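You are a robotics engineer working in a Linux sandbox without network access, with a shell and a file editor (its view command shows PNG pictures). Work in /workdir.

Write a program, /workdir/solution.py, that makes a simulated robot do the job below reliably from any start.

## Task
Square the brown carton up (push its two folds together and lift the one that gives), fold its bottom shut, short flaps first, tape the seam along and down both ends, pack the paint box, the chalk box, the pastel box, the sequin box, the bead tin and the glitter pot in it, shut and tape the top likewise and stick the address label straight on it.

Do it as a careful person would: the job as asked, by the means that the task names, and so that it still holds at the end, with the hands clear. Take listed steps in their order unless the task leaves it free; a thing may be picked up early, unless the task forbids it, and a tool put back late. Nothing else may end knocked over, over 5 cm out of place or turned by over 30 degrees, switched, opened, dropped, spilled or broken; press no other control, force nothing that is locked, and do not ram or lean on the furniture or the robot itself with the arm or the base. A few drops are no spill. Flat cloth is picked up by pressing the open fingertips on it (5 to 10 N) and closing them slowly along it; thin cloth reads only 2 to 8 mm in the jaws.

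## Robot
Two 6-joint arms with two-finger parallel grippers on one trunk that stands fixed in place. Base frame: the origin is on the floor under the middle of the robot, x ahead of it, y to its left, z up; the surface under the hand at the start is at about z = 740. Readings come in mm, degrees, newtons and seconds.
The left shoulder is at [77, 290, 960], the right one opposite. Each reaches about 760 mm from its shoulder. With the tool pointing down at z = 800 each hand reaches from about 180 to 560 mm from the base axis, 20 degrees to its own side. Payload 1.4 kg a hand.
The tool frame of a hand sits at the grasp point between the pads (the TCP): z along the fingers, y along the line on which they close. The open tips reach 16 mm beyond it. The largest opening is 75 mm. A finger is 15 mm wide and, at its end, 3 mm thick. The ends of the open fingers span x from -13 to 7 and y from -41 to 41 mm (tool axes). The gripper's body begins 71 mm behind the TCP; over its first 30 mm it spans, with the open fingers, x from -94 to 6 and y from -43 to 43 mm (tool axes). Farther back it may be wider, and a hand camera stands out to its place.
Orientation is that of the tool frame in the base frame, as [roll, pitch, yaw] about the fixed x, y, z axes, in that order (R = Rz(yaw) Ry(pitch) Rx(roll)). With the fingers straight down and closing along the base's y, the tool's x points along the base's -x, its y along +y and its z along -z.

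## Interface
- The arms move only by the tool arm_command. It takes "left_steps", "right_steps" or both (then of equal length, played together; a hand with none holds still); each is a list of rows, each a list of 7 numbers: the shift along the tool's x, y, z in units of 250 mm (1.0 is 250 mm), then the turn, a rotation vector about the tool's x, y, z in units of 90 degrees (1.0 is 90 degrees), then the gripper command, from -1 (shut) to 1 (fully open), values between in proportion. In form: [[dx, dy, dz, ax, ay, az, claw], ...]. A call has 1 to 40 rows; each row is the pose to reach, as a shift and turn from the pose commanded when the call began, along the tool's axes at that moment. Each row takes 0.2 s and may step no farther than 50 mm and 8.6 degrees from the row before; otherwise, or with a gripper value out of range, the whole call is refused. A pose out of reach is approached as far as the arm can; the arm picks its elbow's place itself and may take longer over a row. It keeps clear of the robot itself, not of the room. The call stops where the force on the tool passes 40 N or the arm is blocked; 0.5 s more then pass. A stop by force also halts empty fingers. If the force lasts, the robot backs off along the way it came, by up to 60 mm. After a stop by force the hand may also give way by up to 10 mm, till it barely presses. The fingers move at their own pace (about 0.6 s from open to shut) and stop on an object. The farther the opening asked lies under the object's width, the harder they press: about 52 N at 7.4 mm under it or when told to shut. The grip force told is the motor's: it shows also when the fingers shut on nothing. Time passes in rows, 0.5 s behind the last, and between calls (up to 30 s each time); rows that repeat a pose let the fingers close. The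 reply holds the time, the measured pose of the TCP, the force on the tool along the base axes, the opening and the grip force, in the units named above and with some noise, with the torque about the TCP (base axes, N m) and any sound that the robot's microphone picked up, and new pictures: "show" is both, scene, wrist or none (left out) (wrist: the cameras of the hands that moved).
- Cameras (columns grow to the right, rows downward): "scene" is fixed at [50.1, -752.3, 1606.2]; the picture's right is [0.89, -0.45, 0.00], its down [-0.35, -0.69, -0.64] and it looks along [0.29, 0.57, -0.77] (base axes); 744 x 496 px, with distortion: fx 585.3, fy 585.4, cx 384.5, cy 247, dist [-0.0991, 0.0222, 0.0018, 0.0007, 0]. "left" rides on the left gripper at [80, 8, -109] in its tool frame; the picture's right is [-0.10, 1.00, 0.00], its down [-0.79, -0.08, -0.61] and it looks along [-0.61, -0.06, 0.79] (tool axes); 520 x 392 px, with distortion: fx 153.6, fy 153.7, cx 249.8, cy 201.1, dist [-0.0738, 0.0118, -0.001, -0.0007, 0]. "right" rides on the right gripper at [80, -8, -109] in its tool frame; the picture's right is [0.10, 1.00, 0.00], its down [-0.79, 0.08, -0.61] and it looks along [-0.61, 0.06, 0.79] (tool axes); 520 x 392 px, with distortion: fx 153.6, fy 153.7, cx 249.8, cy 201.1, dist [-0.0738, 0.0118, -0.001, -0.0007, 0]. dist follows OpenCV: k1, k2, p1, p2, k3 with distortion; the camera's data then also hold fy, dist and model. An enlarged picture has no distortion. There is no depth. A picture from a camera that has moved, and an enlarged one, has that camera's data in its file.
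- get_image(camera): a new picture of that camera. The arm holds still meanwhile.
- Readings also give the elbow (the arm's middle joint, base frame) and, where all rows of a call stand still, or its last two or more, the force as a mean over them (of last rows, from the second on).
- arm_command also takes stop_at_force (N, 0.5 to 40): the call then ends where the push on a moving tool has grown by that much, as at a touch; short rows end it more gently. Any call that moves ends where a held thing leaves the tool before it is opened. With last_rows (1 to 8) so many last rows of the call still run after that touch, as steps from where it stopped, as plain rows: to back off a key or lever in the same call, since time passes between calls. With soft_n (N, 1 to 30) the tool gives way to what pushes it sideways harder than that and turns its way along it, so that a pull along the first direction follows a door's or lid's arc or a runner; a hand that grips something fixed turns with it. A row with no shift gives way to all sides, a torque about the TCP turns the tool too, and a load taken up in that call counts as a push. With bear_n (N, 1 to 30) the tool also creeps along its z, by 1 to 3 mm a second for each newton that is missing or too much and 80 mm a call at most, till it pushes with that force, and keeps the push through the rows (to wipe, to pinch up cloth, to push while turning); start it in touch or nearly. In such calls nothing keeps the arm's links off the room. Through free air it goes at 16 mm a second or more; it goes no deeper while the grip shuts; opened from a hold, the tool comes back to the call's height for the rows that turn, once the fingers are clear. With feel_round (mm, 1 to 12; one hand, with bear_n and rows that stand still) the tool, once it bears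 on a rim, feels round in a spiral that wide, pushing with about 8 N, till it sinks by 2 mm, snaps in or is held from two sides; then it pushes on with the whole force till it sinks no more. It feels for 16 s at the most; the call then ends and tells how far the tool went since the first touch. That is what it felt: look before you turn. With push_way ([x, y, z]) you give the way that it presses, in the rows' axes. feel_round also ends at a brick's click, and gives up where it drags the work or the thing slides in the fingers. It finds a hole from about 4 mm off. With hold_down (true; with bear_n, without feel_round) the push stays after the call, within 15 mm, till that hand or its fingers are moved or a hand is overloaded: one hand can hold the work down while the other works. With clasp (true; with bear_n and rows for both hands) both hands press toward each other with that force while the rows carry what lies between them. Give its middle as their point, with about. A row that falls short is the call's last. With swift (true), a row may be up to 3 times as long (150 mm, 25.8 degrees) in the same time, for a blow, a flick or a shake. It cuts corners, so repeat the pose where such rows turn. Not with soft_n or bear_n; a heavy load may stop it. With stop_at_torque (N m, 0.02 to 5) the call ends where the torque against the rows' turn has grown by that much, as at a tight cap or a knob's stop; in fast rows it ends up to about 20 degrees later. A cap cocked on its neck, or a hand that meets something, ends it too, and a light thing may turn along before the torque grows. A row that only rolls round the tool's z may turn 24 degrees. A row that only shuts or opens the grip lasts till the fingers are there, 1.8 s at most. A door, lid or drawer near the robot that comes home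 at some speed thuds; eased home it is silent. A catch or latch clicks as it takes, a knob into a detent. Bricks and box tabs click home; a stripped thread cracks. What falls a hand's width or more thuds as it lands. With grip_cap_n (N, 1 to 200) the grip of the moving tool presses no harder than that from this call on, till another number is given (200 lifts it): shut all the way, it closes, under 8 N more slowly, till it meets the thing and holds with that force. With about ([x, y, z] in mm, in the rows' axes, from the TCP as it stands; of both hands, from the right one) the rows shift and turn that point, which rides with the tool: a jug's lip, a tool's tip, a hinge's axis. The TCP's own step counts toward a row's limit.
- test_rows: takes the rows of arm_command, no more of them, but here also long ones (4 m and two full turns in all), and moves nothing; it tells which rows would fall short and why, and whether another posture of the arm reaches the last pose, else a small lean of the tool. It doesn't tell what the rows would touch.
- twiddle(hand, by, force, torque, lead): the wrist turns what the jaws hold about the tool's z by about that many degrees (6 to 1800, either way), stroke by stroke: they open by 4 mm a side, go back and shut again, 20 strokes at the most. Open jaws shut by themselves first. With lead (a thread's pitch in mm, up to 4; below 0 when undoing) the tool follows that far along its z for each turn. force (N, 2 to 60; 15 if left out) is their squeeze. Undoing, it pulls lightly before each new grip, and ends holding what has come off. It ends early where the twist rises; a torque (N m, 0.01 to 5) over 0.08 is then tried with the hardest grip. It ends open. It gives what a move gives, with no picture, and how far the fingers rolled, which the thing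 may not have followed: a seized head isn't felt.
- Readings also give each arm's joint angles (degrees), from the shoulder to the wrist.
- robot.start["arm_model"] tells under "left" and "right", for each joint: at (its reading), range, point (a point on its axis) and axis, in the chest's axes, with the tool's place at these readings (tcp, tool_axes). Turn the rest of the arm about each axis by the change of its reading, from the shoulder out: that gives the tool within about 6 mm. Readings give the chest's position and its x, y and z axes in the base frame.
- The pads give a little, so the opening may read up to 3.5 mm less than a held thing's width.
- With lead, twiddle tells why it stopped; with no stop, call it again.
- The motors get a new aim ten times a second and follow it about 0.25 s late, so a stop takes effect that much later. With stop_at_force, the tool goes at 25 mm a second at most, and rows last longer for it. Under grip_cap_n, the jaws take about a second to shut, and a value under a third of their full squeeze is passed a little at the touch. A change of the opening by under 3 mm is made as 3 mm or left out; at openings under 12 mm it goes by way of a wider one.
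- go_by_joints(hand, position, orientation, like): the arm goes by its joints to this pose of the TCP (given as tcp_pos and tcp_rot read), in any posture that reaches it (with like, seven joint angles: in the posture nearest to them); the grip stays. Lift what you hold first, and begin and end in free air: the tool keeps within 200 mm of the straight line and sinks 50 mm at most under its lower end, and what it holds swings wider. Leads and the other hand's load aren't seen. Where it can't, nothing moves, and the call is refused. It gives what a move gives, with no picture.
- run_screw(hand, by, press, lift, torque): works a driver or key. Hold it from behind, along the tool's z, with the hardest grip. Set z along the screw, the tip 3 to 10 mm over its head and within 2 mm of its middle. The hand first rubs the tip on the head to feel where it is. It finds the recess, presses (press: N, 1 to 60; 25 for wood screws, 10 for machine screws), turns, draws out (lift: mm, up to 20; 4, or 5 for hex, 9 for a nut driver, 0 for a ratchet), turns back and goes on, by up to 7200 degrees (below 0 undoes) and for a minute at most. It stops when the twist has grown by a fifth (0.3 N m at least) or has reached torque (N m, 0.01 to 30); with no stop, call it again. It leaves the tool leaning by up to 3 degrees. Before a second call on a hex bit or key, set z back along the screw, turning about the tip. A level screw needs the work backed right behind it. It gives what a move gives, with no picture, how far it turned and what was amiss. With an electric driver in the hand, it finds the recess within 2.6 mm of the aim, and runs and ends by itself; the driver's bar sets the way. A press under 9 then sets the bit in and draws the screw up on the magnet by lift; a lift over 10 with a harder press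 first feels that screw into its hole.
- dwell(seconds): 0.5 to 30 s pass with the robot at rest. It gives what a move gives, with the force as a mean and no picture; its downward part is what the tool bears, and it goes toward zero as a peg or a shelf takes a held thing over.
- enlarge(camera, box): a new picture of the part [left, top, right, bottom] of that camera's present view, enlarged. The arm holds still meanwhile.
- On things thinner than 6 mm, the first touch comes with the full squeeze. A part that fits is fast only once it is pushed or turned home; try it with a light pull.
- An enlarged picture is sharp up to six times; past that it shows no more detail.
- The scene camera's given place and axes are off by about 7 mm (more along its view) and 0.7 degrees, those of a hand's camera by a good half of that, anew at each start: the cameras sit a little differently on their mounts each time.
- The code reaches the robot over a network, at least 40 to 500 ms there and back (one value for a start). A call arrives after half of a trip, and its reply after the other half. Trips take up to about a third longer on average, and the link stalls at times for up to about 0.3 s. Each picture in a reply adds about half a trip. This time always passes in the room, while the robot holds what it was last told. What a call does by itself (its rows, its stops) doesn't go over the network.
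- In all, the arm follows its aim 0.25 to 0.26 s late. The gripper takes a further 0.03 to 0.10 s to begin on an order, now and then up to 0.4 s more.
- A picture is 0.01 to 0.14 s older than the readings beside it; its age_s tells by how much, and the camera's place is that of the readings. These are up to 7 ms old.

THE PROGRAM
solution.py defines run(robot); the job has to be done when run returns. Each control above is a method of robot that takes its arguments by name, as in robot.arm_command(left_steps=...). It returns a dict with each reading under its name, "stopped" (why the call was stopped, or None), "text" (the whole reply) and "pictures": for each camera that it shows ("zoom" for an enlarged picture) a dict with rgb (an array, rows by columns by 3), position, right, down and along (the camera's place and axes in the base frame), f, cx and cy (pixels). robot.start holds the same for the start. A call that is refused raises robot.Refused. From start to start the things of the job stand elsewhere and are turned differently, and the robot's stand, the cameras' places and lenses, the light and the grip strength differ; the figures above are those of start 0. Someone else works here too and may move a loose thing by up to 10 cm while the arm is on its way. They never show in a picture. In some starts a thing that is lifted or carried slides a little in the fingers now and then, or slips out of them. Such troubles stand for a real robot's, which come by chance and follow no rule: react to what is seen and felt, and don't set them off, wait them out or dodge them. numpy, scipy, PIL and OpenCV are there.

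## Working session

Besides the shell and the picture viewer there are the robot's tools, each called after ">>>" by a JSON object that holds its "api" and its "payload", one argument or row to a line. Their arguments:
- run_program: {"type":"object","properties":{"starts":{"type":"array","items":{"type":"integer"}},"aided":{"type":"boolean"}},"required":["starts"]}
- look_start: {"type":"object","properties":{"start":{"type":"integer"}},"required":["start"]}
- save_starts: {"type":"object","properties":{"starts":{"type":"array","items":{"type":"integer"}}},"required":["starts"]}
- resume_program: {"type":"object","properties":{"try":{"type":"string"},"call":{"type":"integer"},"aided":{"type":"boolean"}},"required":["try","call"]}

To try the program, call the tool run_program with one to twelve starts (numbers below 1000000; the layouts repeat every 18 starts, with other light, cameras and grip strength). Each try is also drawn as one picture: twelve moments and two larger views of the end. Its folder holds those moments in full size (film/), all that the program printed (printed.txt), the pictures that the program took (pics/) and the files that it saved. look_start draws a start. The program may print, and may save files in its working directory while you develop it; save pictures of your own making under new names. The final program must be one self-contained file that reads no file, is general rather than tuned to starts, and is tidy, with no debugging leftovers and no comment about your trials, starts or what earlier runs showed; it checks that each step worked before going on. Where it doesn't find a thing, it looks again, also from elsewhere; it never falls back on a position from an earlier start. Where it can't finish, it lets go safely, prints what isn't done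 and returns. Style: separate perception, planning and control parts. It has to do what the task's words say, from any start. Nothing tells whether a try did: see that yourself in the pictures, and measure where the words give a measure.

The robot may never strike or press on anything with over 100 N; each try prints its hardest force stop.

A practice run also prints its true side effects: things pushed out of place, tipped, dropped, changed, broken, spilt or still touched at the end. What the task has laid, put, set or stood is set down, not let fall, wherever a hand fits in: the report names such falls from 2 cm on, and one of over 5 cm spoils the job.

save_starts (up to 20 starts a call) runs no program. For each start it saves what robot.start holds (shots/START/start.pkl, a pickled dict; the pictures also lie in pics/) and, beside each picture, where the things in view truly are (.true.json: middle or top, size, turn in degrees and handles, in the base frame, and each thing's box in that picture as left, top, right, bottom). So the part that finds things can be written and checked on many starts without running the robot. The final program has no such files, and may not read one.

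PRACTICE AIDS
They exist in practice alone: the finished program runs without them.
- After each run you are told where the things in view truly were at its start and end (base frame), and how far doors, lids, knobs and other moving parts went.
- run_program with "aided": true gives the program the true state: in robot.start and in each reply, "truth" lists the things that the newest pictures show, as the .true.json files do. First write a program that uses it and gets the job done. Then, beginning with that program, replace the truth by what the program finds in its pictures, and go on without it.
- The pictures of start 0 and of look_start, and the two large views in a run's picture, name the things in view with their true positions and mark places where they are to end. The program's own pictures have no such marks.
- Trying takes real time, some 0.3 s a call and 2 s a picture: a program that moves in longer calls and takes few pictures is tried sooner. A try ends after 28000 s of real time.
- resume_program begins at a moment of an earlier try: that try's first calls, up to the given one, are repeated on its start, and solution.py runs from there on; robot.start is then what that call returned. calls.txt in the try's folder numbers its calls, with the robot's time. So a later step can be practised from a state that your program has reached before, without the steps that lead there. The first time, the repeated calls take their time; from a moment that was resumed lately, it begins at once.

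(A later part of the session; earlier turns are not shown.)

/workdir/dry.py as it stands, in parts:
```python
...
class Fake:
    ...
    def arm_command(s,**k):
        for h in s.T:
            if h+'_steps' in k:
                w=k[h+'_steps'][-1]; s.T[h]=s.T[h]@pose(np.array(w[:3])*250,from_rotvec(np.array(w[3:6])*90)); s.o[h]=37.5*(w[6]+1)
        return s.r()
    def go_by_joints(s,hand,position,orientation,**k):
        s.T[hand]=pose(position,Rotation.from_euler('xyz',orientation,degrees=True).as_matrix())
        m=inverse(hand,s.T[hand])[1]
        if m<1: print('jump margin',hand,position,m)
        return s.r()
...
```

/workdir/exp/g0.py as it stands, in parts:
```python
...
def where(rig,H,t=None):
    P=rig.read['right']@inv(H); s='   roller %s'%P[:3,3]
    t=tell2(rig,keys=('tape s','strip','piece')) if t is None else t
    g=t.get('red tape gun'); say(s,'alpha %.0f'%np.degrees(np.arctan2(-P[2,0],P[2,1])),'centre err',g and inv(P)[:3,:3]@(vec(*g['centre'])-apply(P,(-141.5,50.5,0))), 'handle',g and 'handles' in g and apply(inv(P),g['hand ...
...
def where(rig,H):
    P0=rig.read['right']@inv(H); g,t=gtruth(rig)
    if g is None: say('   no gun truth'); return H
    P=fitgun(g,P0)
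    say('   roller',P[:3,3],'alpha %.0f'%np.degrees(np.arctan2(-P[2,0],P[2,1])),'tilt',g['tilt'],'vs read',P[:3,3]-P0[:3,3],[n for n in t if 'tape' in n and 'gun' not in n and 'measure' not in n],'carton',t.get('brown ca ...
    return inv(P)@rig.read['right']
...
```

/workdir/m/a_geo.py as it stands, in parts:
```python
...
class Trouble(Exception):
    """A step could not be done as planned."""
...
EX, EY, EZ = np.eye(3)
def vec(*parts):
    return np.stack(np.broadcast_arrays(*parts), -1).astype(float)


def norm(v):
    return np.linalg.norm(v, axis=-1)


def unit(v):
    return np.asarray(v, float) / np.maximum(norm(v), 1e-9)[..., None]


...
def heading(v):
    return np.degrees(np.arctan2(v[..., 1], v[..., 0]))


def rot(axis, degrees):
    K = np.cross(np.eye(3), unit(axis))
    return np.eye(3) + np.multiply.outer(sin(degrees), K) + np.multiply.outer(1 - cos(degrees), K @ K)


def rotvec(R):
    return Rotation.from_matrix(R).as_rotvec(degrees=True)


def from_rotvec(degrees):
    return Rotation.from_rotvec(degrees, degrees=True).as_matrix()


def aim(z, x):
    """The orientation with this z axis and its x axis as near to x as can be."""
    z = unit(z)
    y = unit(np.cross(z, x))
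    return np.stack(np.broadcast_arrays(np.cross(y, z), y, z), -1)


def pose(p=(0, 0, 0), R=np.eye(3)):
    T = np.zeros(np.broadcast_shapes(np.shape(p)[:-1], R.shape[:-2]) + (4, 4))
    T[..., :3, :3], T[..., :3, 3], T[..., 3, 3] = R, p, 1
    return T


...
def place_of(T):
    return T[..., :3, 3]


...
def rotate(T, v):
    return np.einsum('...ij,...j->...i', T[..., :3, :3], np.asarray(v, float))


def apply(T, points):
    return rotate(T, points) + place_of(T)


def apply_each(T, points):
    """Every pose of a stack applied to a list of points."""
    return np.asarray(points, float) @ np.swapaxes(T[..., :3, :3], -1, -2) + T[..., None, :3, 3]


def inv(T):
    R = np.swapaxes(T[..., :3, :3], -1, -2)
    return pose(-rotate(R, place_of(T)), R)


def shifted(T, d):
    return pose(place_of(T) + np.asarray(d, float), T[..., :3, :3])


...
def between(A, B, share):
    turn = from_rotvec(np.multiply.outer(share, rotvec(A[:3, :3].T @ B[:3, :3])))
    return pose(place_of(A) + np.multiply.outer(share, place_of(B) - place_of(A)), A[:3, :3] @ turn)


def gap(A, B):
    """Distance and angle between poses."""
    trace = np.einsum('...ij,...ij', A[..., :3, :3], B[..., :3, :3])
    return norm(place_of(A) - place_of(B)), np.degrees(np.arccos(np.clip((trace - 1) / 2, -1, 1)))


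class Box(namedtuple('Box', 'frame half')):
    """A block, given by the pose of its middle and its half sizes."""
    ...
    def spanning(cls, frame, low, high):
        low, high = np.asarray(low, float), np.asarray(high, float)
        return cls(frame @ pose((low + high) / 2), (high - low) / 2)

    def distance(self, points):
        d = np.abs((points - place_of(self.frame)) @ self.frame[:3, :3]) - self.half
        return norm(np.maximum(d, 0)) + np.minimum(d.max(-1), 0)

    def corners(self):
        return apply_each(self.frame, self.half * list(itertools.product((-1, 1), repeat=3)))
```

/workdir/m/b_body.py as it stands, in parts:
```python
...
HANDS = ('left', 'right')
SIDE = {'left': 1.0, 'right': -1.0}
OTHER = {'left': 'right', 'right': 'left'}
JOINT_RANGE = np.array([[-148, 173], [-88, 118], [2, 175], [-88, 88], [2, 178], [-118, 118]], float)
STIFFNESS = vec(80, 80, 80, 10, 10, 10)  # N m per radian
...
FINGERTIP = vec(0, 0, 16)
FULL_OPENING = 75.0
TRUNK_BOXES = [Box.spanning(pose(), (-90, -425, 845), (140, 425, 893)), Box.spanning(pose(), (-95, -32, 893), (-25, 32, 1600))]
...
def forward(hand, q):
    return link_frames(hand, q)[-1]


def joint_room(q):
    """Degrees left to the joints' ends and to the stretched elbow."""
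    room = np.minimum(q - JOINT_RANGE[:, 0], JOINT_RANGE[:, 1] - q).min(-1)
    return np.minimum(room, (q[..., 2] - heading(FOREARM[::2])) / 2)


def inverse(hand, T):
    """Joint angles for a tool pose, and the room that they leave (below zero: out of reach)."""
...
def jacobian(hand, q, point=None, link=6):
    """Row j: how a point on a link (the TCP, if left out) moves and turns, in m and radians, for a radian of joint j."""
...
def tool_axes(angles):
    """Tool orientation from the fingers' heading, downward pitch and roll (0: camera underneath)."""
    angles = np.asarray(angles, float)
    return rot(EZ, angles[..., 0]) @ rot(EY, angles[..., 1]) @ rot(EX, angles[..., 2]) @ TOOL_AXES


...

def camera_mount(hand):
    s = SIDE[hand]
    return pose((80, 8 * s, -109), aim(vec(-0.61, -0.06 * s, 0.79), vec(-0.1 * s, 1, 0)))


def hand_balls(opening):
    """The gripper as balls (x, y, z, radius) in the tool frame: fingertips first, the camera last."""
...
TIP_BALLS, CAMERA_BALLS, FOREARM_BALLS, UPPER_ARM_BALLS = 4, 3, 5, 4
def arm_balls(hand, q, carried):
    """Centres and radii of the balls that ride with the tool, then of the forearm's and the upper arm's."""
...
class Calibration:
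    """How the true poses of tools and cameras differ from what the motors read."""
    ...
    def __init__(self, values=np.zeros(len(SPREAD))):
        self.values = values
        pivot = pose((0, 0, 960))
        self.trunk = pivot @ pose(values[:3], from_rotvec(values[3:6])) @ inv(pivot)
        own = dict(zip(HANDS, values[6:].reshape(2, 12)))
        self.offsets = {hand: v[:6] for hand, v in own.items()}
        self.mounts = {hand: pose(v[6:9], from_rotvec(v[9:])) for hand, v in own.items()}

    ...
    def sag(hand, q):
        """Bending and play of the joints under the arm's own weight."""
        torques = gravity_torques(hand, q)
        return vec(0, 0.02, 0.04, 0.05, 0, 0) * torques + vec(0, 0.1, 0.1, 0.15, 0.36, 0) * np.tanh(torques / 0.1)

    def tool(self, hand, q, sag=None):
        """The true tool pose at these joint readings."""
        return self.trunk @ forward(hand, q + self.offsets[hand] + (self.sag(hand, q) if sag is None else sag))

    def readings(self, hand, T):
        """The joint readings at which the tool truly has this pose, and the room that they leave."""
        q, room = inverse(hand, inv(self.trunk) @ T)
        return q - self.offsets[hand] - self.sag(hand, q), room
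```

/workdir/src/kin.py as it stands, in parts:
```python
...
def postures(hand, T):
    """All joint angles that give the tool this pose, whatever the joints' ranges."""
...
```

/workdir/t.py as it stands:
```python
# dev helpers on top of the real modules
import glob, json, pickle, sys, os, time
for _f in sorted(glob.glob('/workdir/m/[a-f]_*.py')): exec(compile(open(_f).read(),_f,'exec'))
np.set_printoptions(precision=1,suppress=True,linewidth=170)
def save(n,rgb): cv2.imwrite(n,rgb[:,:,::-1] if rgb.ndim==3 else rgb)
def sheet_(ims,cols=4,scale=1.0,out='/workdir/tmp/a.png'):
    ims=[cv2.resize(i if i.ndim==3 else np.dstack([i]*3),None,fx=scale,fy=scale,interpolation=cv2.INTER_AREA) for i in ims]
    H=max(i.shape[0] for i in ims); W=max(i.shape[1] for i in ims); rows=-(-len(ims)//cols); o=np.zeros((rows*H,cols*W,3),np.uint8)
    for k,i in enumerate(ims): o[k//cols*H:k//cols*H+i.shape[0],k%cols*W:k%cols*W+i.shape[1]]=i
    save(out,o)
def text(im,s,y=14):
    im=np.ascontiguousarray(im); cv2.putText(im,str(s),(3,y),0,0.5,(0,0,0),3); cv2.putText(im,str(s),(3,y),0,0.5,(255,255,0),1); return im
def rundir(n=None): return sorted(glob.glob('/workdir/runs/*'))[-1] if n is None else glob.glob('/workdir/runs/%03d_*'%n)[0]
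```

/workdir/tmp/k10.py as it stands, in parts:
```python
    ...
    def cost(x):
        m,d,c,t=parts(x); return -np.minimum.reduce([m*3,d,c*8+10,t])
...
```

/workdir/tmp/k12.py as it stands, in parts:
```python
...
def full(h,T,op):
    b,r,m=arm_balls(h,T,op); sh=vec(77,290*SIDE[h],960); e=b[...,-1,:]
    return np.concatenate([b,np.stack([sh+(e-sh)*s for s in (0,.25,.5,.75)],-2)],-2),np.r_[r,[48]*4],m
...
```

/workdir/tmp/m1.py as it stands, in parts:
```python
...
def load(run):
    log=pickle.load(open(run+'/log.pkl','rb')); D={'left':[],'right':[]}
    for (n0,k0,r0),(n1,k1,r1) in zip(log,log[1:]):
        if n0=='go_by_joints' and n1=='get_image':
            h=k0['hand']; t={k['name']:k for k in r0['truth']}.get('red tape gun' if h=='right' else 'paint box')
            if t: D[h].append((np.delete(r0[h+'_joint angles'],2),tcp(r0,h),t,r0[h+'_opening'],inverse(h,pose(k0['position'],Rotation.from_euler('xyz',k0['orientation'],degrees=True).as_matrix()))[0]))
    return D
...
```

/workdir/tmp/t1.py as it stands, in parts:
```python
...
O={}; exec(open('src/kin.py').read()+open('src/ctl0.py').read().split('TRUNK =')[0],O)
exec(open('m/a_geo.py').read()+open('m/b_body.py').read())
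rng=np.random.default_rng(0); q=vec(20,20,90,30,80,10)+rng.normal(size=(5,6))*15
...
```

View /workdir/tmp/a.png

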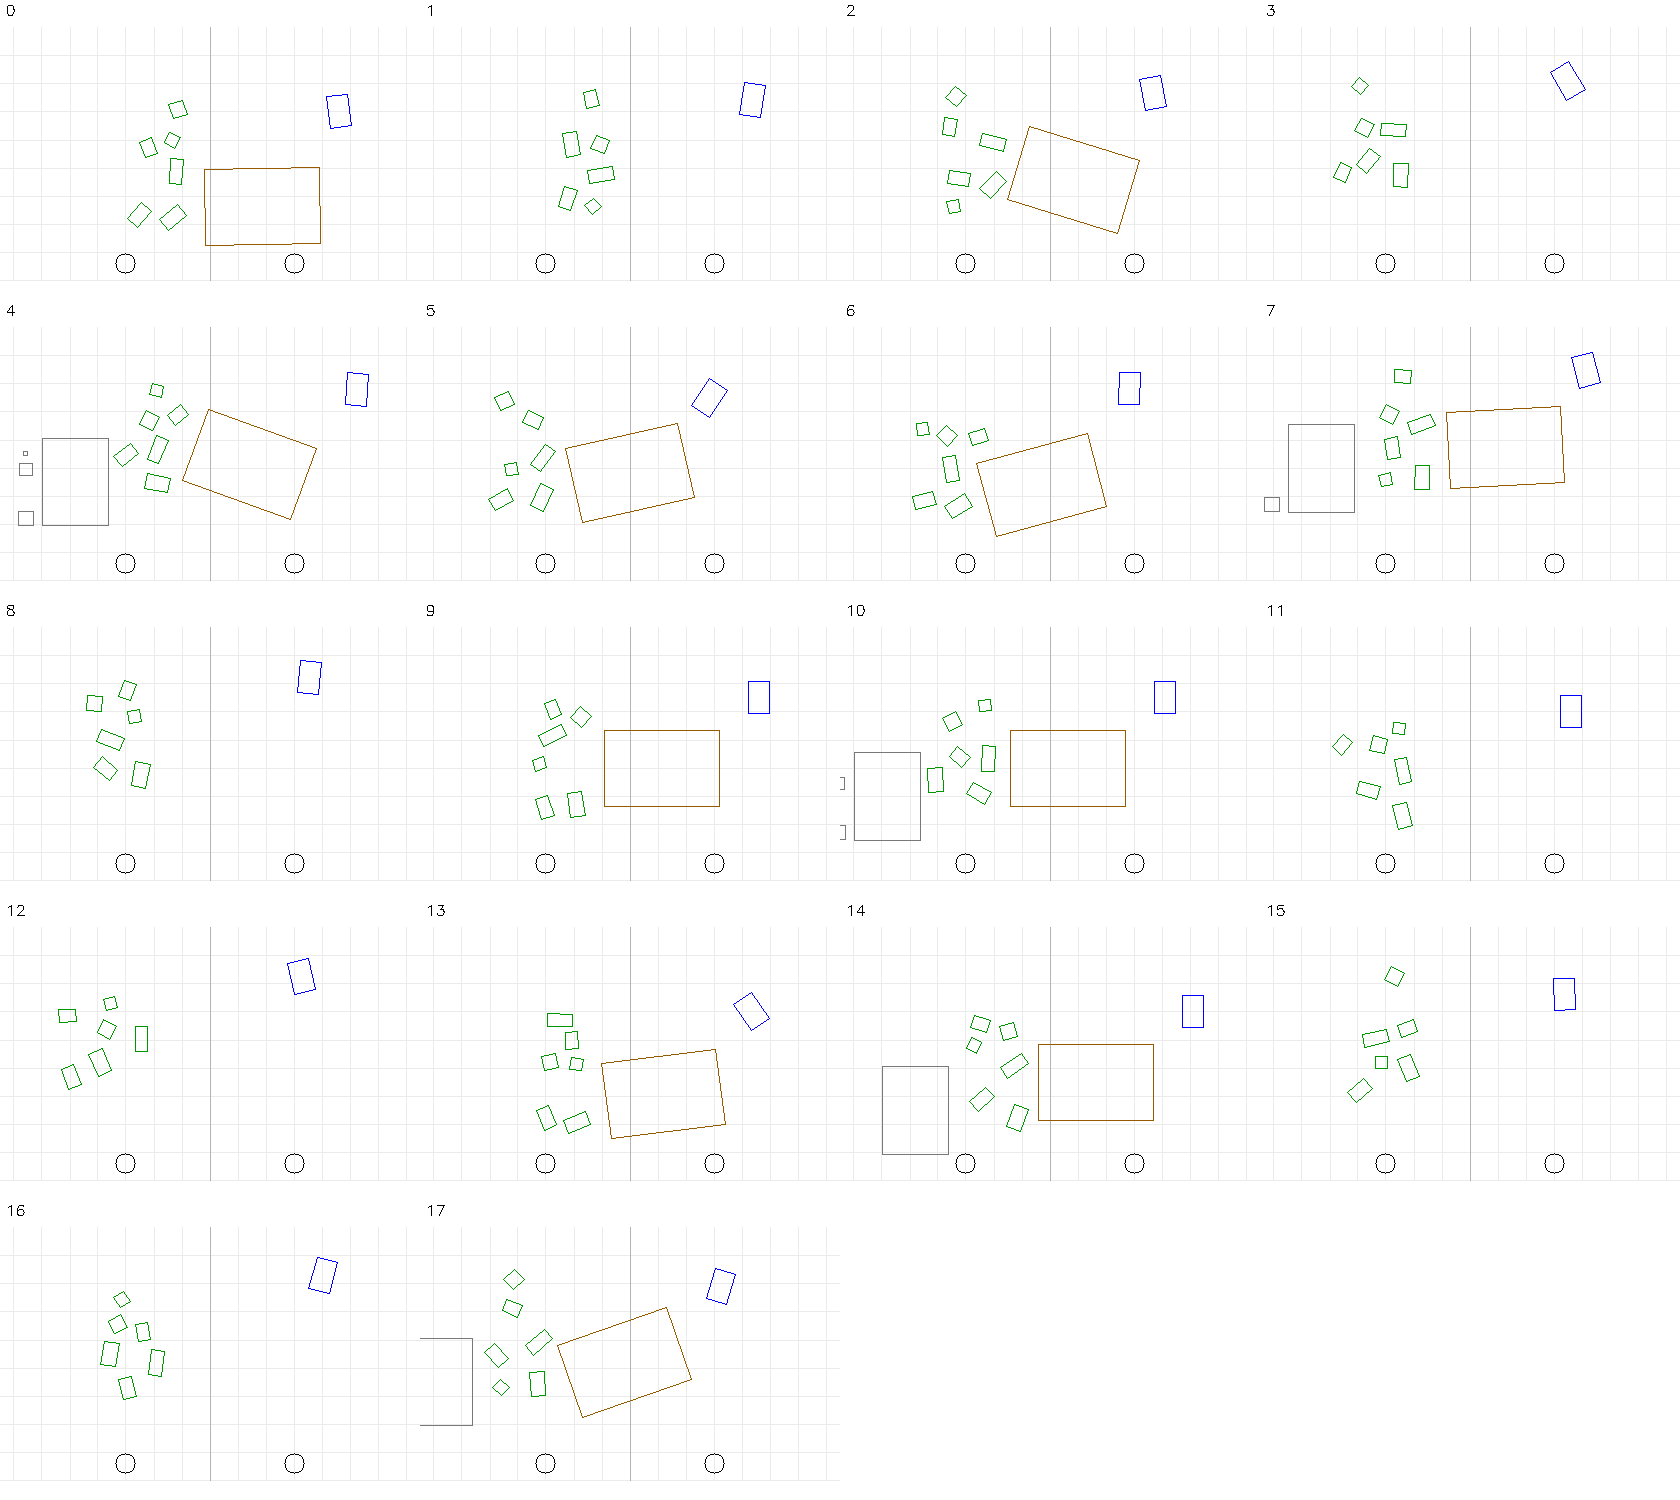

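```bash
cd /workdir && cat > tmp/v1.py <<'E'
from t import *
ims=[text(pickle.load(open(f'shots/{s}/start.pkl','rb'))['pictures']['scene']['rgb'].astype(np.uint8).copy(),s) for s in range(18)]
sheet_(ims,5,0.48)
print(cv2.__version__, hasattr(cv2,'SIFT_create'))
E
./py tmp/v1.py
```

```text
4.12.0 True
```

View /workdir/tmp/a.png

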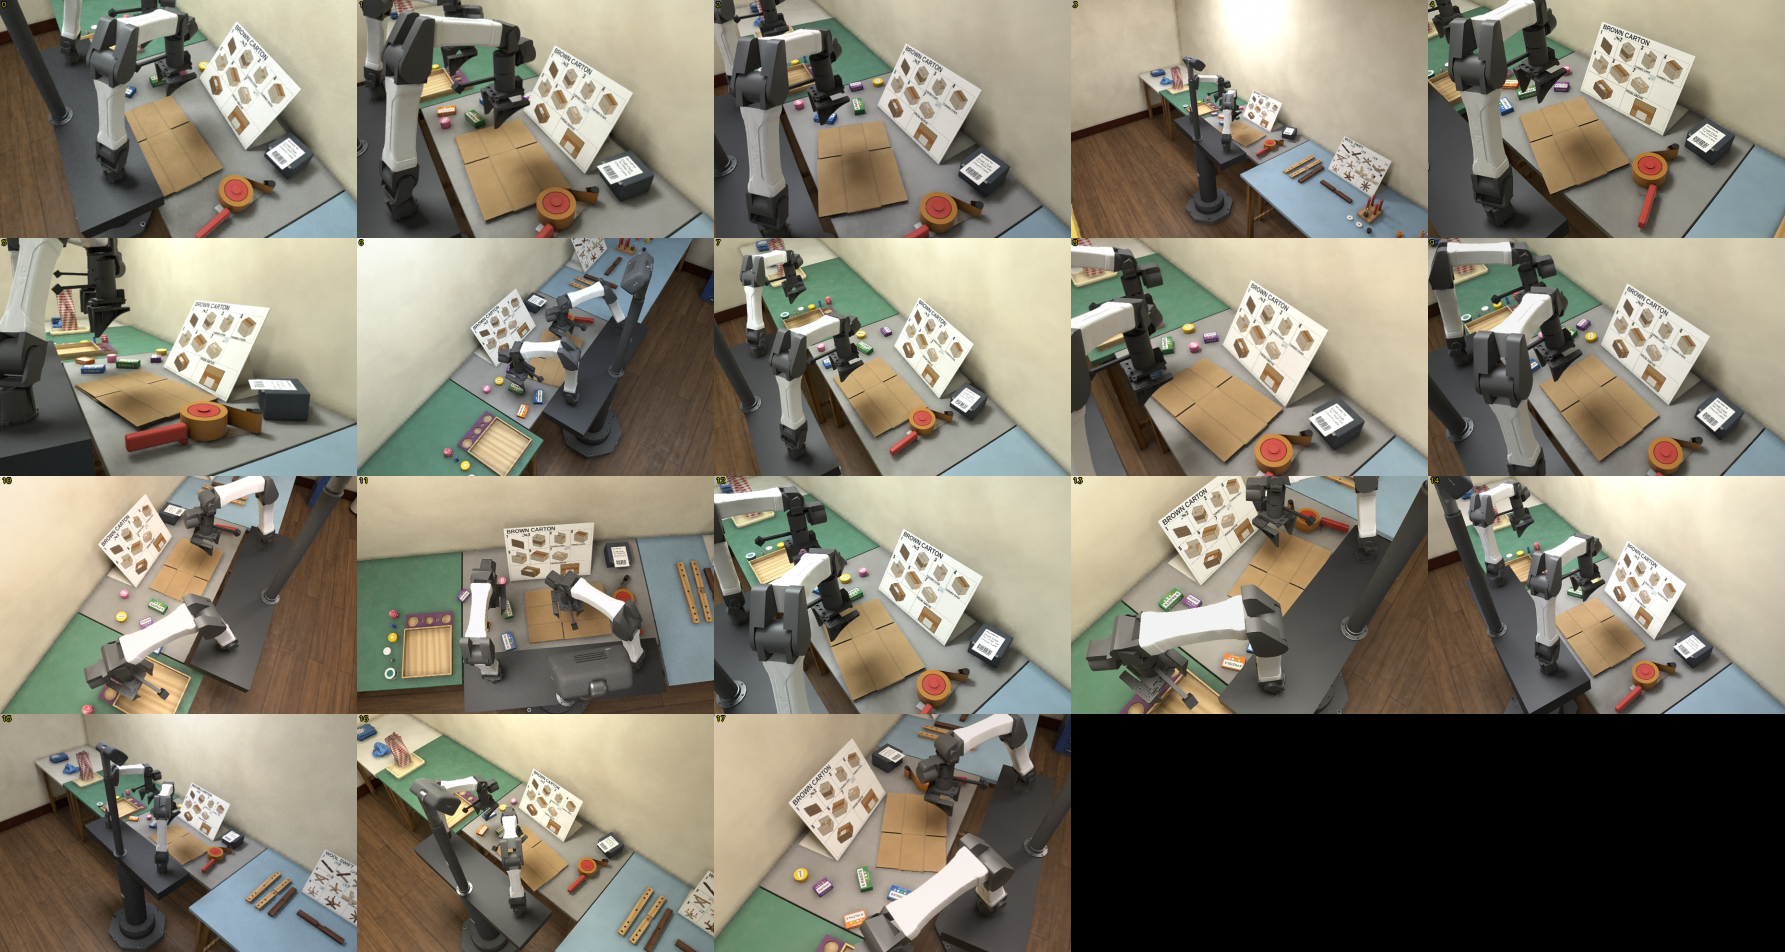

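```bash
cd /workdir && python3 - <<'E'
s=open('m/a_geo.py').read()
s=s.replace("""        d = np.abs((points - place_of(self.frame)) @ self.frame[:3, :3]) - self.half
""","""        d = np.abs((points - place_of(self.frame)[..., None, :]) @ self.frame[..., :3, :3]) - self.half
""")
s=s.replace("""        return apply_each(self.frame, self.half * list(itertools.product((-1, 1), repeat=3)))

""","""        return apply_each(self.frame, self.half * list(itertools.product((-1, 1), repeat=3)))


def search(merit, centre, spread, rounds=5, count=160, seed=0):
    \"\"\"Cross-entropy search for the parameters of highest merit; gives them and their merit.\"\"\"
    random = np.random.default_rng(seed)
    best, scatter = np.asarray(centre, float), np.diag(spread).astype(float)
    mean = best
    for _ in range(rounds):
        tried = np.vstack([best, mean, mean + random.standard_normal((count, len(scatter))) @ scatter])
        merits = merit(tried)
        order = np.argsort(-merits)[:count // 8]
        best, mean = tried[order[0]], tried[order].mean(0)
        scatter = np.vstack([0.85 * (tried[order] - mean) / np.sqrt(len(order)), 0.4 * scatter])
    return best, merits[order[0]]

""")
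open('m/a_geo.py','w').write(s)
s=open('m/b_body.py').read()
s=s.replace("""def camera_mount(hand):
    s = SIDE[hand]
    return pose((80, 8 * s, -109), aim(vec(-0.61, -0.06 * s, 0.79), vec(-0.1 * s, 1, 0)))
""","""def eye_of(hand):
    return vec(80, 8 * SIDE[hand], -109)
""")
s=s.replace("""        self.mounts = {hand: pose(v[6:9], from_rotvec(v[9:])) for hand, v in own.items()}""",
"""        self.mounts = {hand: pose(eye_of(hand) + v[6:9], from_rotvec(v[9:])) @ pose(-eye_of(hand)) for hand, v in own.items()}""")
open('m/b_body.py','w').write(s)
E
cat > m/c_things.py <<'E'
# ========================================================================================= the things of the job
TABLE = 740.0
LENGTH, WIDTH, WALL, FLAP, CARD = 240.0, 170.0, 101.0, 85.0, 3.5  # the carton, between its creases
SHEET_WIDTH, SHEET_HEIGHT, SHEET_LEAN = 420.0, 297.0, 29.0


def sheet_plane(x, y, yaw, lean=SHEET_LEAN, z=TABLE):
    """The instruction sheet's frame: from the middle of its foot, x to the right, y up the sheet, z out of it."""
    return pose(vec(x, y, z), rot(EZ, yaw) @ rot(EY, lean) @ aim(-EX, -EY))


def sheet_corners(plane):
    return apply_each(plane, vec((-0.5, 0.5, 0.5, -0.5), (0, 0, 1, 1), 0) * (SHEET_WIDTH, SHEET_HEIGHT, 0))


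def sheet_boxes(plane):
    """The sheet with its prop, and the room's wall behind it."""
    wall = place_of(plane)[0] + 190
    return [Box.spanning(plane, (-SHEET_WIDTH / 2, 0, -120), (SHEET_WIDTH / 2, SHEET_HEIGHT, 2)),
            Box.spanning(pose(), (wall, -1500, 0), (wall + 500, 1500, 2000))]


E
cat > m/e_plan.py <<'E'
# ====================================================================================================== planning
class Path(namedtuple('Path', 'poses wrenches')):
    """Tool poses, each with the force and torque (N m, about the TCP) that the tool is to exert there."""

    @classmethod
    def through(cls, poses, force=(0, 0, 0), at=FINGERTIP):
        poses = np.reshape(poses, (-1, 4, 4))
        force = np.broadcast_to(np.asarray(force, float), (len(poses), 3))
        return cls(poses, np.hstack([force, np.cross(rotate(poses, at), force) / 1000]))

    def then(self, other):
        return Path(np.concatenate([self.poses, other.poses]), np.concatenate([self.wrenches, other.wrenches]))

    def part(self, first, last=None):
        return Path(self.poses[first:last], self.wrenches[first:last])

    def divided(self, counts):
        """The path after its first pose, each leg cut into so many steps."""
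        legs = [(k, np.arange(1, n + 1) / n) for k, n in enumerate(counts)]
        return Path(np.concatenate([between(*self.poses[k:k + 2], s) for k, s in legs]),
                    np.concatenate([self.wrenches[k] + np.outer(s, self.wrenches[k + 1] - self.wrenches[k]) for k, s in legs]))


class Gauge:
    """Measures how far an arm stays from the things, from the robot and from the other arm, less an allowance."""

    def __init__(self, hand, carried, boxes, other, touching):
        self.hand, self.carried, self.boxes, self.other = hand, carried, boxes, other
        self.first = TIP_BALLS if touching else 0

    def __call__(self, q):
        centres, radii = arm_balls(self.hand, q, self.carried)
        near = centres[..., self.first:, :]
        padded = radii[self.first:] + np.minimum(0.04 * norm(near - centres[..., :1, :]), 12)
        low, high = near.reshape(-1, 3).min(0), near.reshape(-1, 3).max(0)
        free = near[..., 2] - TABLE
        for box in self.boxes:
            corners = box.corners().reshape(-1, 3)
            if np.all(corners.min(0) < high + 80) and np.all(corners.max(0) > low - 80):
                free = np.minimum(free, box.distance(near))
        for box in TRUNK_BOXES:
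            free = np.minimum(free, box.distance(near) - 12)
        free = (free - padded).min(-1)
        n = len(self.carried)
        own = self.apart((centres[..., :n, :], radii[:n]), (centres[..., n + 2:, :], radii[n + 2:]))
        free = np.minimum(free, own - 8)
        return free if self.other is None else np.minimum(free, self.apart((centres, radii), self.other) - 20)

    @staticmethod
    def apart(some, others):
        (a, ra), (b, rb) = some, others
        squares = (a * a).sum(-1)[..., :, None] + (b * b).sum(-1)[..., None, :] - 2 * a @ np.swapaxes(b, -1, -2)
        return (np.sqrt(np.maximum(squares, 0)) - ra[:, None] - rb).min((-1, -2))


class Planner:
    """Finds tool poses, and ways between them, that the arms reach without touching anything."""
    ROOM = 4.0  # degrees to be left to the joints' ends

    def __init__(self, arms):
        self.arms, self.obstacles = arms, {}

    def gauge(self, hand, opening=None, touching=False, without=(), boxes=(), other=True):
        """`other`: the other arm as it stands (True), not at all (None), or at given tool poses."""
        arm, second = self.arms[hand], self.arms[OTHER[hand]]
        if other is not None:
            other = arm_balls(second.hand, inverse(second.hand, second.goal if other is True else other)[0], second.balls())
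        boxes = list(boxes) + [box for name, some in self.obstacles.items() if name not in without for box in some]
        return Gauge(hand, arm.balls(opening, loaded=not touching), boxes, other, touching)

    def choose(self, gauge, build, centre, spread, cost=None, rounds=5):
        """The parameters near `centre` whose poses, build(parameters)[:, waypoint], are easiest; and the margin left."""
        centre, spread = np.asarray(centre, float), np.asarray(spread, float)

        def margins(tried):
            poses = build(tried)
            q, room = inverse(gauge.hand, poses)
            return room.min(-1) - self.ROOM, gauge(q).min(-1), poses

        def merit(tried):
            room, free, poses = margins(tried)
            ease = sum(4 * np.minimum(m, 0) + 6 * np.tanh(np.maximum(m, 0) / 8) for m in (room, free))
            return ease - (((tried - centre) / spread) ** 2).sum(-1) - (cost(poses) if cost else 0)

        best, _ = search(merit, centre, spread, rounds)
        return best, min(float(m[0]) for m in margins(best[None])[:2])

    def viewpoint(self, hand, points, sight, spread=(20, 10, 40, 50), gauge=None):
        """A tool pose from which the camera sees these points; `sight` is heading, downward pitch, distance and roll."""
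        gauge = gauge or self.gauge(hand)
        middle = (points.min(0) + points.max(0)) / 2

        def build(p):
            axes = tool_axes(p[:, [0, 1, 3]])
            return pose(middle - p[:, 2:3] * axes[..., 2], axes @ rot(EY, p[:, 4]))[:, None] @ pose(-eye_of(hand))

        def hidden(poses):
            T = poses[:, 0]
            rays = apply_each(inv(T), points) - eye_of(hand)
            outside = (np.abs(heading(rays[..., [2, 0]]) + 38) > 49) | (np.abs(heading(rays[..., [2, 1]])) > 50)
            blocked = covered(rays, gauge.carried[:-CAMERA_BALLS, :3] - eye_of(hand), gauge.carried[:-CAMERA_BALLS, 3])
            if gauge.other is not None:
                blocked |= covered(rays, apply_each(inv(T), gauge.other[0]) - eye_of(hand), gauge.other[1])
            return 30 * (outside | blocked).mean(-1)

        best, margin = self.choose(gauge, build, (*sight, 8), (*spread, 10), hidden)
        if margin < -2:
            raise Trouble('no place to look from')
        return build(best[None])[0, 0]

    def route(self, hand, goal, gauge=None):
        """Tool poses that lead from where the hand is to `goal`, straight in the joints or by way of two postures."""
        gauge = gauge or self.gauge(hand)
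        ends = np.stack([self.arms[hand].goal, goal])
        q_ends, rooms = inverse(hand, ends)
        free_ends, random = gauge(q_ends), np.random.default_rng(1)
        share = np.linspace(0, 1, 11)[1:, None]
        for attempt in range(10):
            if attempt == 0:
                vias = between_postures(q_ends, vec(1, 2)[None] / 3)
            else:
                back = ends @ pose(-EZ * random.uniform(0, 30 * attempt, (50, 2, 1)))
                moved = shifted(back, random.normal(0, 12 * attempt, (50, 2, 3)) + EZ * random.uniform(0, 60 + 30 * attempt, (50, 2, 1)))
                vias = inverse(hand, moved)[0]
                vias += (vias[:, ::-1] - vias) * random.uniform(0, 0.6, (50, 2, 6)) * (random.random((50, 2, 1)) < 0.5)
                vias = np.clip(vias, JOINT_RANGE[:, 0] + 8, JOINT_RANGE[:, 1] - 8)
            stops = np.concatenate([np.broadcast_to(q_ends[0], vias[:, :1].shape), vias, np.broadcast_to(q_ends[1], vias[:, :1].shape)], 1)
            q = (stops[:, :-1, None] + share * np.diff(stops, axis=1)[:, :, None]).reshape(len(stops), -1, 6)
            distances, angles = gap(forward(hand, q)[..., None, :, :], ends)
            needed = np.minimum(14, (free_ends - 1.5 + 0.12 * (distances + angles)).min(-1))
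            good = np.all((gauge(q) >= needed) & (joint_room(q) >= min(self.ROOM, *rooms) - 1), -1)
            if good.any():
                lengths = np.abs(np.diff(stops, axis=1) * (2, 2, 2, 1, 1, 0.5)).max(-1).sum(-1)
                return forward(hand, paced(hand, stops[np.argmin(np.where(good, lengths, np.inf))]))
        raise Trouble(f'no free way for the {hand} arm')


def covered(rays, centres, radii):
    """Which of the rays from the origin meet a ball before their end."""
    along = unit(rays) @ np.swapaxes(centres, -1, -2)
    inside = (centres * centres).sum(-1)[..., None, :] - along ** 2 < radii ** 2
    return np.any(inside & (along > 0) & (along < norm(rays)[..., None]), -1)


def between_postures(q, share):
    return q[0] + share[..., None] * (q[1] - q[0])


def paced(hand, stops, step=32.0, turn=6.5):
    """Postures along the straight lines between these, a row apart."""
    q = np.concatenate([between_postures(stops[k:k + 2], np.linspace(0, 1, 30)) for k in range(len(stops) - 1)])
    poses = forward(hand, q)
    distances, angles = gap(poses[:-1], poses[1:])
    rows = np.r_[0, np.cumsum(np.maximum(distances / step, angles / turn) + 1e-6)]
    marks = np.linspace(0, rows[-1], int(rows[-1]) + 2)[1:]
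    return np.stack([np.interp(marks, rows, joint) for joint in q.T], -1)


E
cat > m/f_control.py <<'E'
# ======================================================================================================= control
Load = namedtuple('Load', 'balls centre weight')  # what a hand holds, in its tool frame
NO_LOAD = Load(np.zeros((0, 4)), np.zeros(3), 0.0)


class Arm:
    """What is known of one arm. `tool` and `goal` are true poses; `read` and `sent` are in the motors' terms."""

    def __init__(self, hand):
        self.hand, self.load, self.wrench, self.adrift = hand, NO_LOAD, np.zeros(6), True
        self.q = self.read = self.tool = self.goal = self.sent = self.opening = self.asked_opening = self.force = None

    def balls(self, opening=None, loaded=True):
        own = hand_balls(self.opening if opening is None else opening)
        return np.vstack([own[:-CAMERA_BALLS], self.load.balls[:None if loaded else 0], own[-CAMERA_BALLS:]])

    @property
    def tip(self):
        return apply(self.tool, FINGERTIP)


class Rig:
    """Moves the arms along paths of true poses and forces, and takes pictures with their cameras."""
    MOST_ROWS = 40

    def __init__(self, robot):
        self.robot, self.calibration, self.heard = robot, Calibration(), ''
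        self.arms = {hand: Arm(hand) for hand in HANDS}
        self.take_in(robot.start)
        self.lenses = {hand: Lens(robot.start['pictures'][hand], self.arms[hand].read) for hand in HANDS}
        for arm in self.arms.values():
            arm.goal, arm.sent, arm.asked_opening = arm.tool, arm.read, arm.opening

    def take_in(self, reply):
        for hand, arm in self.arms.items():
            if f'{hand}_tcp_pos' in reply:
                arm.read = pose(reply[f'{hand}_tcp_pos'], Rotation.from_euler('xyz', reply[f'{hand}_tcp_rot'], degrees=True).as_matrix())
                arm.q = inverse(hand, arm.read)[0]
                arm.tool = self.calibration.tool(hand, arm.q)
                arm.opening = float(reply[f'{hand}_opening'])
                arm.force = np.array(reply.get(f'{hand}_mean force', reply[f'{hand}_wrist_force']), float)
        self.heard += ''.join(line for line in reply.get('text', '').splitlines() if line.startswith('heard'))
        return reply.get('stopped')

    def recalibrate(self, calibration):
        self.calibration = calibration
        for hand, arm in self.arms.items():
            arm.tool = arm.goal = calibration.tool(hand, arm.q)

    def commands(self, hand, path):
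        """The poses to ask for: beyond the path by as much as the soft joints give under its forces and the load."""
        load = self.arms[hand].load
        wrenches = path.wrenches + Path.through(path.poses, EZ * load.weight, load.centre).wrenches
        q, _ = self.calibration.readings(hand, path.poses)
        q = q + np.degrees(np.einsum('kij,kj->ki', jacobian(hand, q), wrenches) / STIFFNESS)
        return forward(hand, np.clip(q, JOINT_RANGE[:, 0] + (1, 1, 18, 1, 2, 1), JOINT_RANGE[:, 1] - (1, 1, 1, 1, 2, 1)))

    def move(self, paths, step=33.0, turn=6.8, hold=0, opening=None, **options):
        """Plays paths of equal length, one a hand, and tells why that was stopped, or None."""
        rows, needs = {}, []
        for hand, path in paths.items():
            arm = self.arms[hand]
            rows[hand] = Path(arm.goal[None], arm.wrench[None]).then(path if isinstance(path, Path) else Path.through(path))
            for poses in (rows[hand].poses, np.concatenate([arm.sent[None], self.commands(hand, rows[hand].part(1))])):
                distances, angles = gap(poses[:-1], poses[1:])
                needs += [distances / step, angles / turn]
            if opening is not None:
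                arm.asked_opening = opening
        counts = np.maximum(np.ceil(np.max(needs, 0) - 0.15), 1).astype(int)
        rows = {hand: path.divided(counts) for hand, path in rows.items()}
        for _ in range(hold):
            rows = {hand: path.then(path.part(-1)) for hand, path in rows.items()}
        for first in range(0, counts.sum() + hold, self.MOST_ROWS):
            stopped = self.send({hand: path.part(first, first + self.MOST_ROWS) for hand, path in rows.items()}, options)
            if stopped:
                return stopped
        return None

    def send(self, rows, options):
        commands = {hand: self.commands(hand, path) for hand, path in rows.items()}
        steps = {}
        for hand, poses in commands.items():
            local = inv(self.arms[hand].sent) @ poses
            claw = np.full(len(poses), np.clip(2 * self.arms[hand].asked_opening / FULL_OPENING - 1, -1, 1))
            steps[f'{hand}_steps'] = np.column_stack([place_of(local) / 250, rotvec(local[:, :3, :3]) / 90, claw]).tolist()
        reply = self.robot.arm_command(**steps, **options)
        stopped = self.take_in(reply)
        for hand, path in rows.items():
            arm = self.arms[hand]
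            if stopped:
                arm.goal, arm.sent, arm.wrench, arm.adrift = arm.tool, arm.read, np.zeros(6), True
            else:
                arm.goal, arm.sent, arm.wrench = path.poses[-1], commands[hand][-1], path.wrenches[-1]
        return stopped

    def anchor(self, hand):
        """In free air: makes the robot's commanded pose the one that is meant, where a stop may have parted them."""
        arm = self.arms[hand]
        distance, angle = gap(arm.read, arm.sent)
        if arm.adrift or distance > 9 or angle > 3.5:
            sent = self.commands(hand, Path.through(arm.goal))[0]
            angles = Rotation.from_matrix(sent[:3, :3]).as_euler('xyz', degrees=True)
            try:
                arm.adrift = bool(self.take_in(self.robot.go_by_joints(hand=hand, position=place_of(sent).tolist(), orientation=angles.tolist())))
            except self.robot.Refused:
                return
            arm.sent = arm.read if arm.adrift else sent
            self.take_in(self.robot.dwell(seconds=0.6))

    def grip(self, hand, opening, **options):
        """Sets the fingers and tells the opening that they come to."""
        arm = self.arms[hand]
        self.move({hand: Path(arm.goal[None], arm.wrench[None])}, hold=3, opening=opening, **options)
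        return arm.opening

    def look(self, hand, points):
        """A picture from the hand's camera, enlarged to these points."""
        lens, arm = self.lenses[hand], self.arms[hand]
        box = lens.box_around(apply_each(inv(arm.tool), points))
        picture = self.robot.enlarge(camera=hand, box=box)['pictures']['zoom']
        second = self.arms[OTHER[hand]]
        own = arm.balls(loaded=False)[:-CAMERA_BALLS]
        screens = [(apply_each(arm.tool, own[:, :3]), own[:, 3]),
                   arm_balls(second.hand, inverse(second.hand, second.tool)[0], second.balls(loaded=False))]
        return View(picture, hand, lens, self.calibration, screens)


E
cat > m/d_see.py <<'E'
# ==================================================================================================== perception
def camera_pose(picture):
    return pose(picture['position'], aim(picture['along'], picture['right']))


def camera_matrix(picture):
    return np.array([[picture['f'], 0, picture['cx']], [0, picture.get('fy', picture['f']), picture['cy']], [0, 0, 1.0]])


class Lens:
    """A hand camera's mount and optics."""

    def __init__(self, picture, tool):
        self.mount, self.matrix = inv(tool) @ camera_pose(picture), camera_matrix(picture)
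        self.distortion = np.asarray(picture.get('dist', np.zeros(5)), float)
        self.size = np.array(np.shape(picture['rgb'])[1::-1], float)

    def box_around(self, points):
        """The part of the picture that holds these points of the tool frame."""
        rays = apply_each(inv(self.mount), points)
        rays = np.clip(rays / np.maximum(rays[:, 2:], 1), -2, 2) * (1, 1, 0) + EZ
        pixels = cv2.projectPoints(rays, np.zeros(3), np.zeros(3), self.matrix, self.distortion)[0][:, 0]
        half = self.size / 2 * np.clip((np.ptp(pixels, axis=0) / self.size).max(), 1 / 6, 1)
        middle = np.clip((pixels.min(0) + pixels.max(0)) / 2, half, self.size - half)
        return [int(round(v)) for v in (*(middle - half), *(middle + half))]


class View:
    """An enlarged picture with its camera's true pose. `screens` are balls around the robot's parts that may hide things."""

    def __init__(self, picture, hand, lens, calibration, screens):
        self.rgb, self.matrix, self.hand = np.asarray(picture['rgb'], np.uint8), camera_matrix(picture), hand
        self.mount, self.screens = lens.mount, screens
        self.q = inverse(hand, camera_pose(picture) @ inv(lens.mount))[0]
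        self.sag = Calibration.sag(hand, self.q)
        self.pose = self.pose_by(calibration)

    def pose_by(self, calibration):
        return calibration.tool(self.hand, self.q, self.sag) @ calibration.mounts[self.hand] @ self.mount

    def project(self, points, camera=None):
        camera = self.pose if camera is None else camera
        local = (points - place_of(camera)) @ camera[:3, :3]
        return local[..., :2] / np.maximum(local[..., 2:], 5) * self.matrix.diagonal()[:2] + self.matrix[:2, 2]

    def on_plane(self, pixels, plane, camera=None):
        """Where the rays of these pixels meet the x-y plane of a frame."""
        camera = self.pose if camera is None else camera
        xy = (np.asarray(pixels, float) - self.matrix[:2, 2]) / self.matrix.diagonal()[:2]
        rays, normal = rotate(camera, vec(xy[..., 0], xy[..., 1], 1)), plane[:3, 2]
        return place_of(camera) + rays * ((place_of(plane) - place_of(camera)) @ normal / (rays @ normal))[..., None]

    def flattened(self, image, plane, low, high, step=1.0):
        """The image as it lies on the x-y plane of a frame; columns go along x."""
        x, y = np.meshgrid(np.arange(low[0], high[0], step), np.arange(low[1], high[1], step))
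        pixels = self.project(apply(plane, vec(x, y, 0))).astype(np.float32)
        return cv2.remap(image, pixels, None, cv2.INTER_LINEAR)


E
./py - <<'E'
from t import *
import json,glob
for f in sorted(glob.glob('runs/046_start4/pics/*zoom*.json'))[:2]: print(open(f).read()[:600])
L=pickle.load(open('runs/046_start4/log.pkl','rb'))
for n,kw,r in L:
    if n=='enlarge': print(kw,list(r), r['pictures']); break
print(L[1][2].keys())
E
```

```text
{"position": [-28.8, -765.7, 1527.5], "right": [0.6766, -0.7364, 0.0], "down": [-0.4915, -0.4515, -0.7447], "along": [0.5484, 0.5038, -0.6674], "f": 1670.2, "cx": -158.6, "cy": 196.2, "age_s": 0.067}
{"position": [387.7, 12.6, 1025.9], "right": [0.8986, 0.4317, 0.0785], "down": [-0.0323, -0.1133, 0.993], "along": [0.4375, -0.895, -0.0879], "f": 374.8, "cx": 476.1, "cy": 351.3, "age_s": 0.049}
{'camera': 'left', 'box': [76, 72, 266, 216]} ['stopped', 'text', '2.44 times; it has an f, cx and cy of its own', 'truth', 'pictures'] {'zoom': {'position': array([ 387.7,   12.6, 1025.9]), 'right': array([0.9, 0.4, 0.1]), 'down': array([-0. , -0.1,  1. ]), 'along': array([ 0.4, -0.9, -0.1]), 'f': 374.8, 'cx': 476.1, 'cy': 351.3, 'age_s': 0.049}}
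dict_keys(['stopped', 'text', 't', 'left_tcp_pos', 'left_tcp_rot', 'left_wrist_force', 'left_ft_torque', 'left_opening', 'left_grasp_force', 'left_joint angles', 'left_elbow', 'right_tcp_pos', 'right_tcp_rot', 'right_wrist_force', 'right_ft_torque', 'right_opening', 'right_grasp_force', 'right_joint angles', 'right_elbow', "right joints allow a turn about the tool's z of", 'chest position', 'chest axes', 'stops so far', 'truth', 'pictures'])
```

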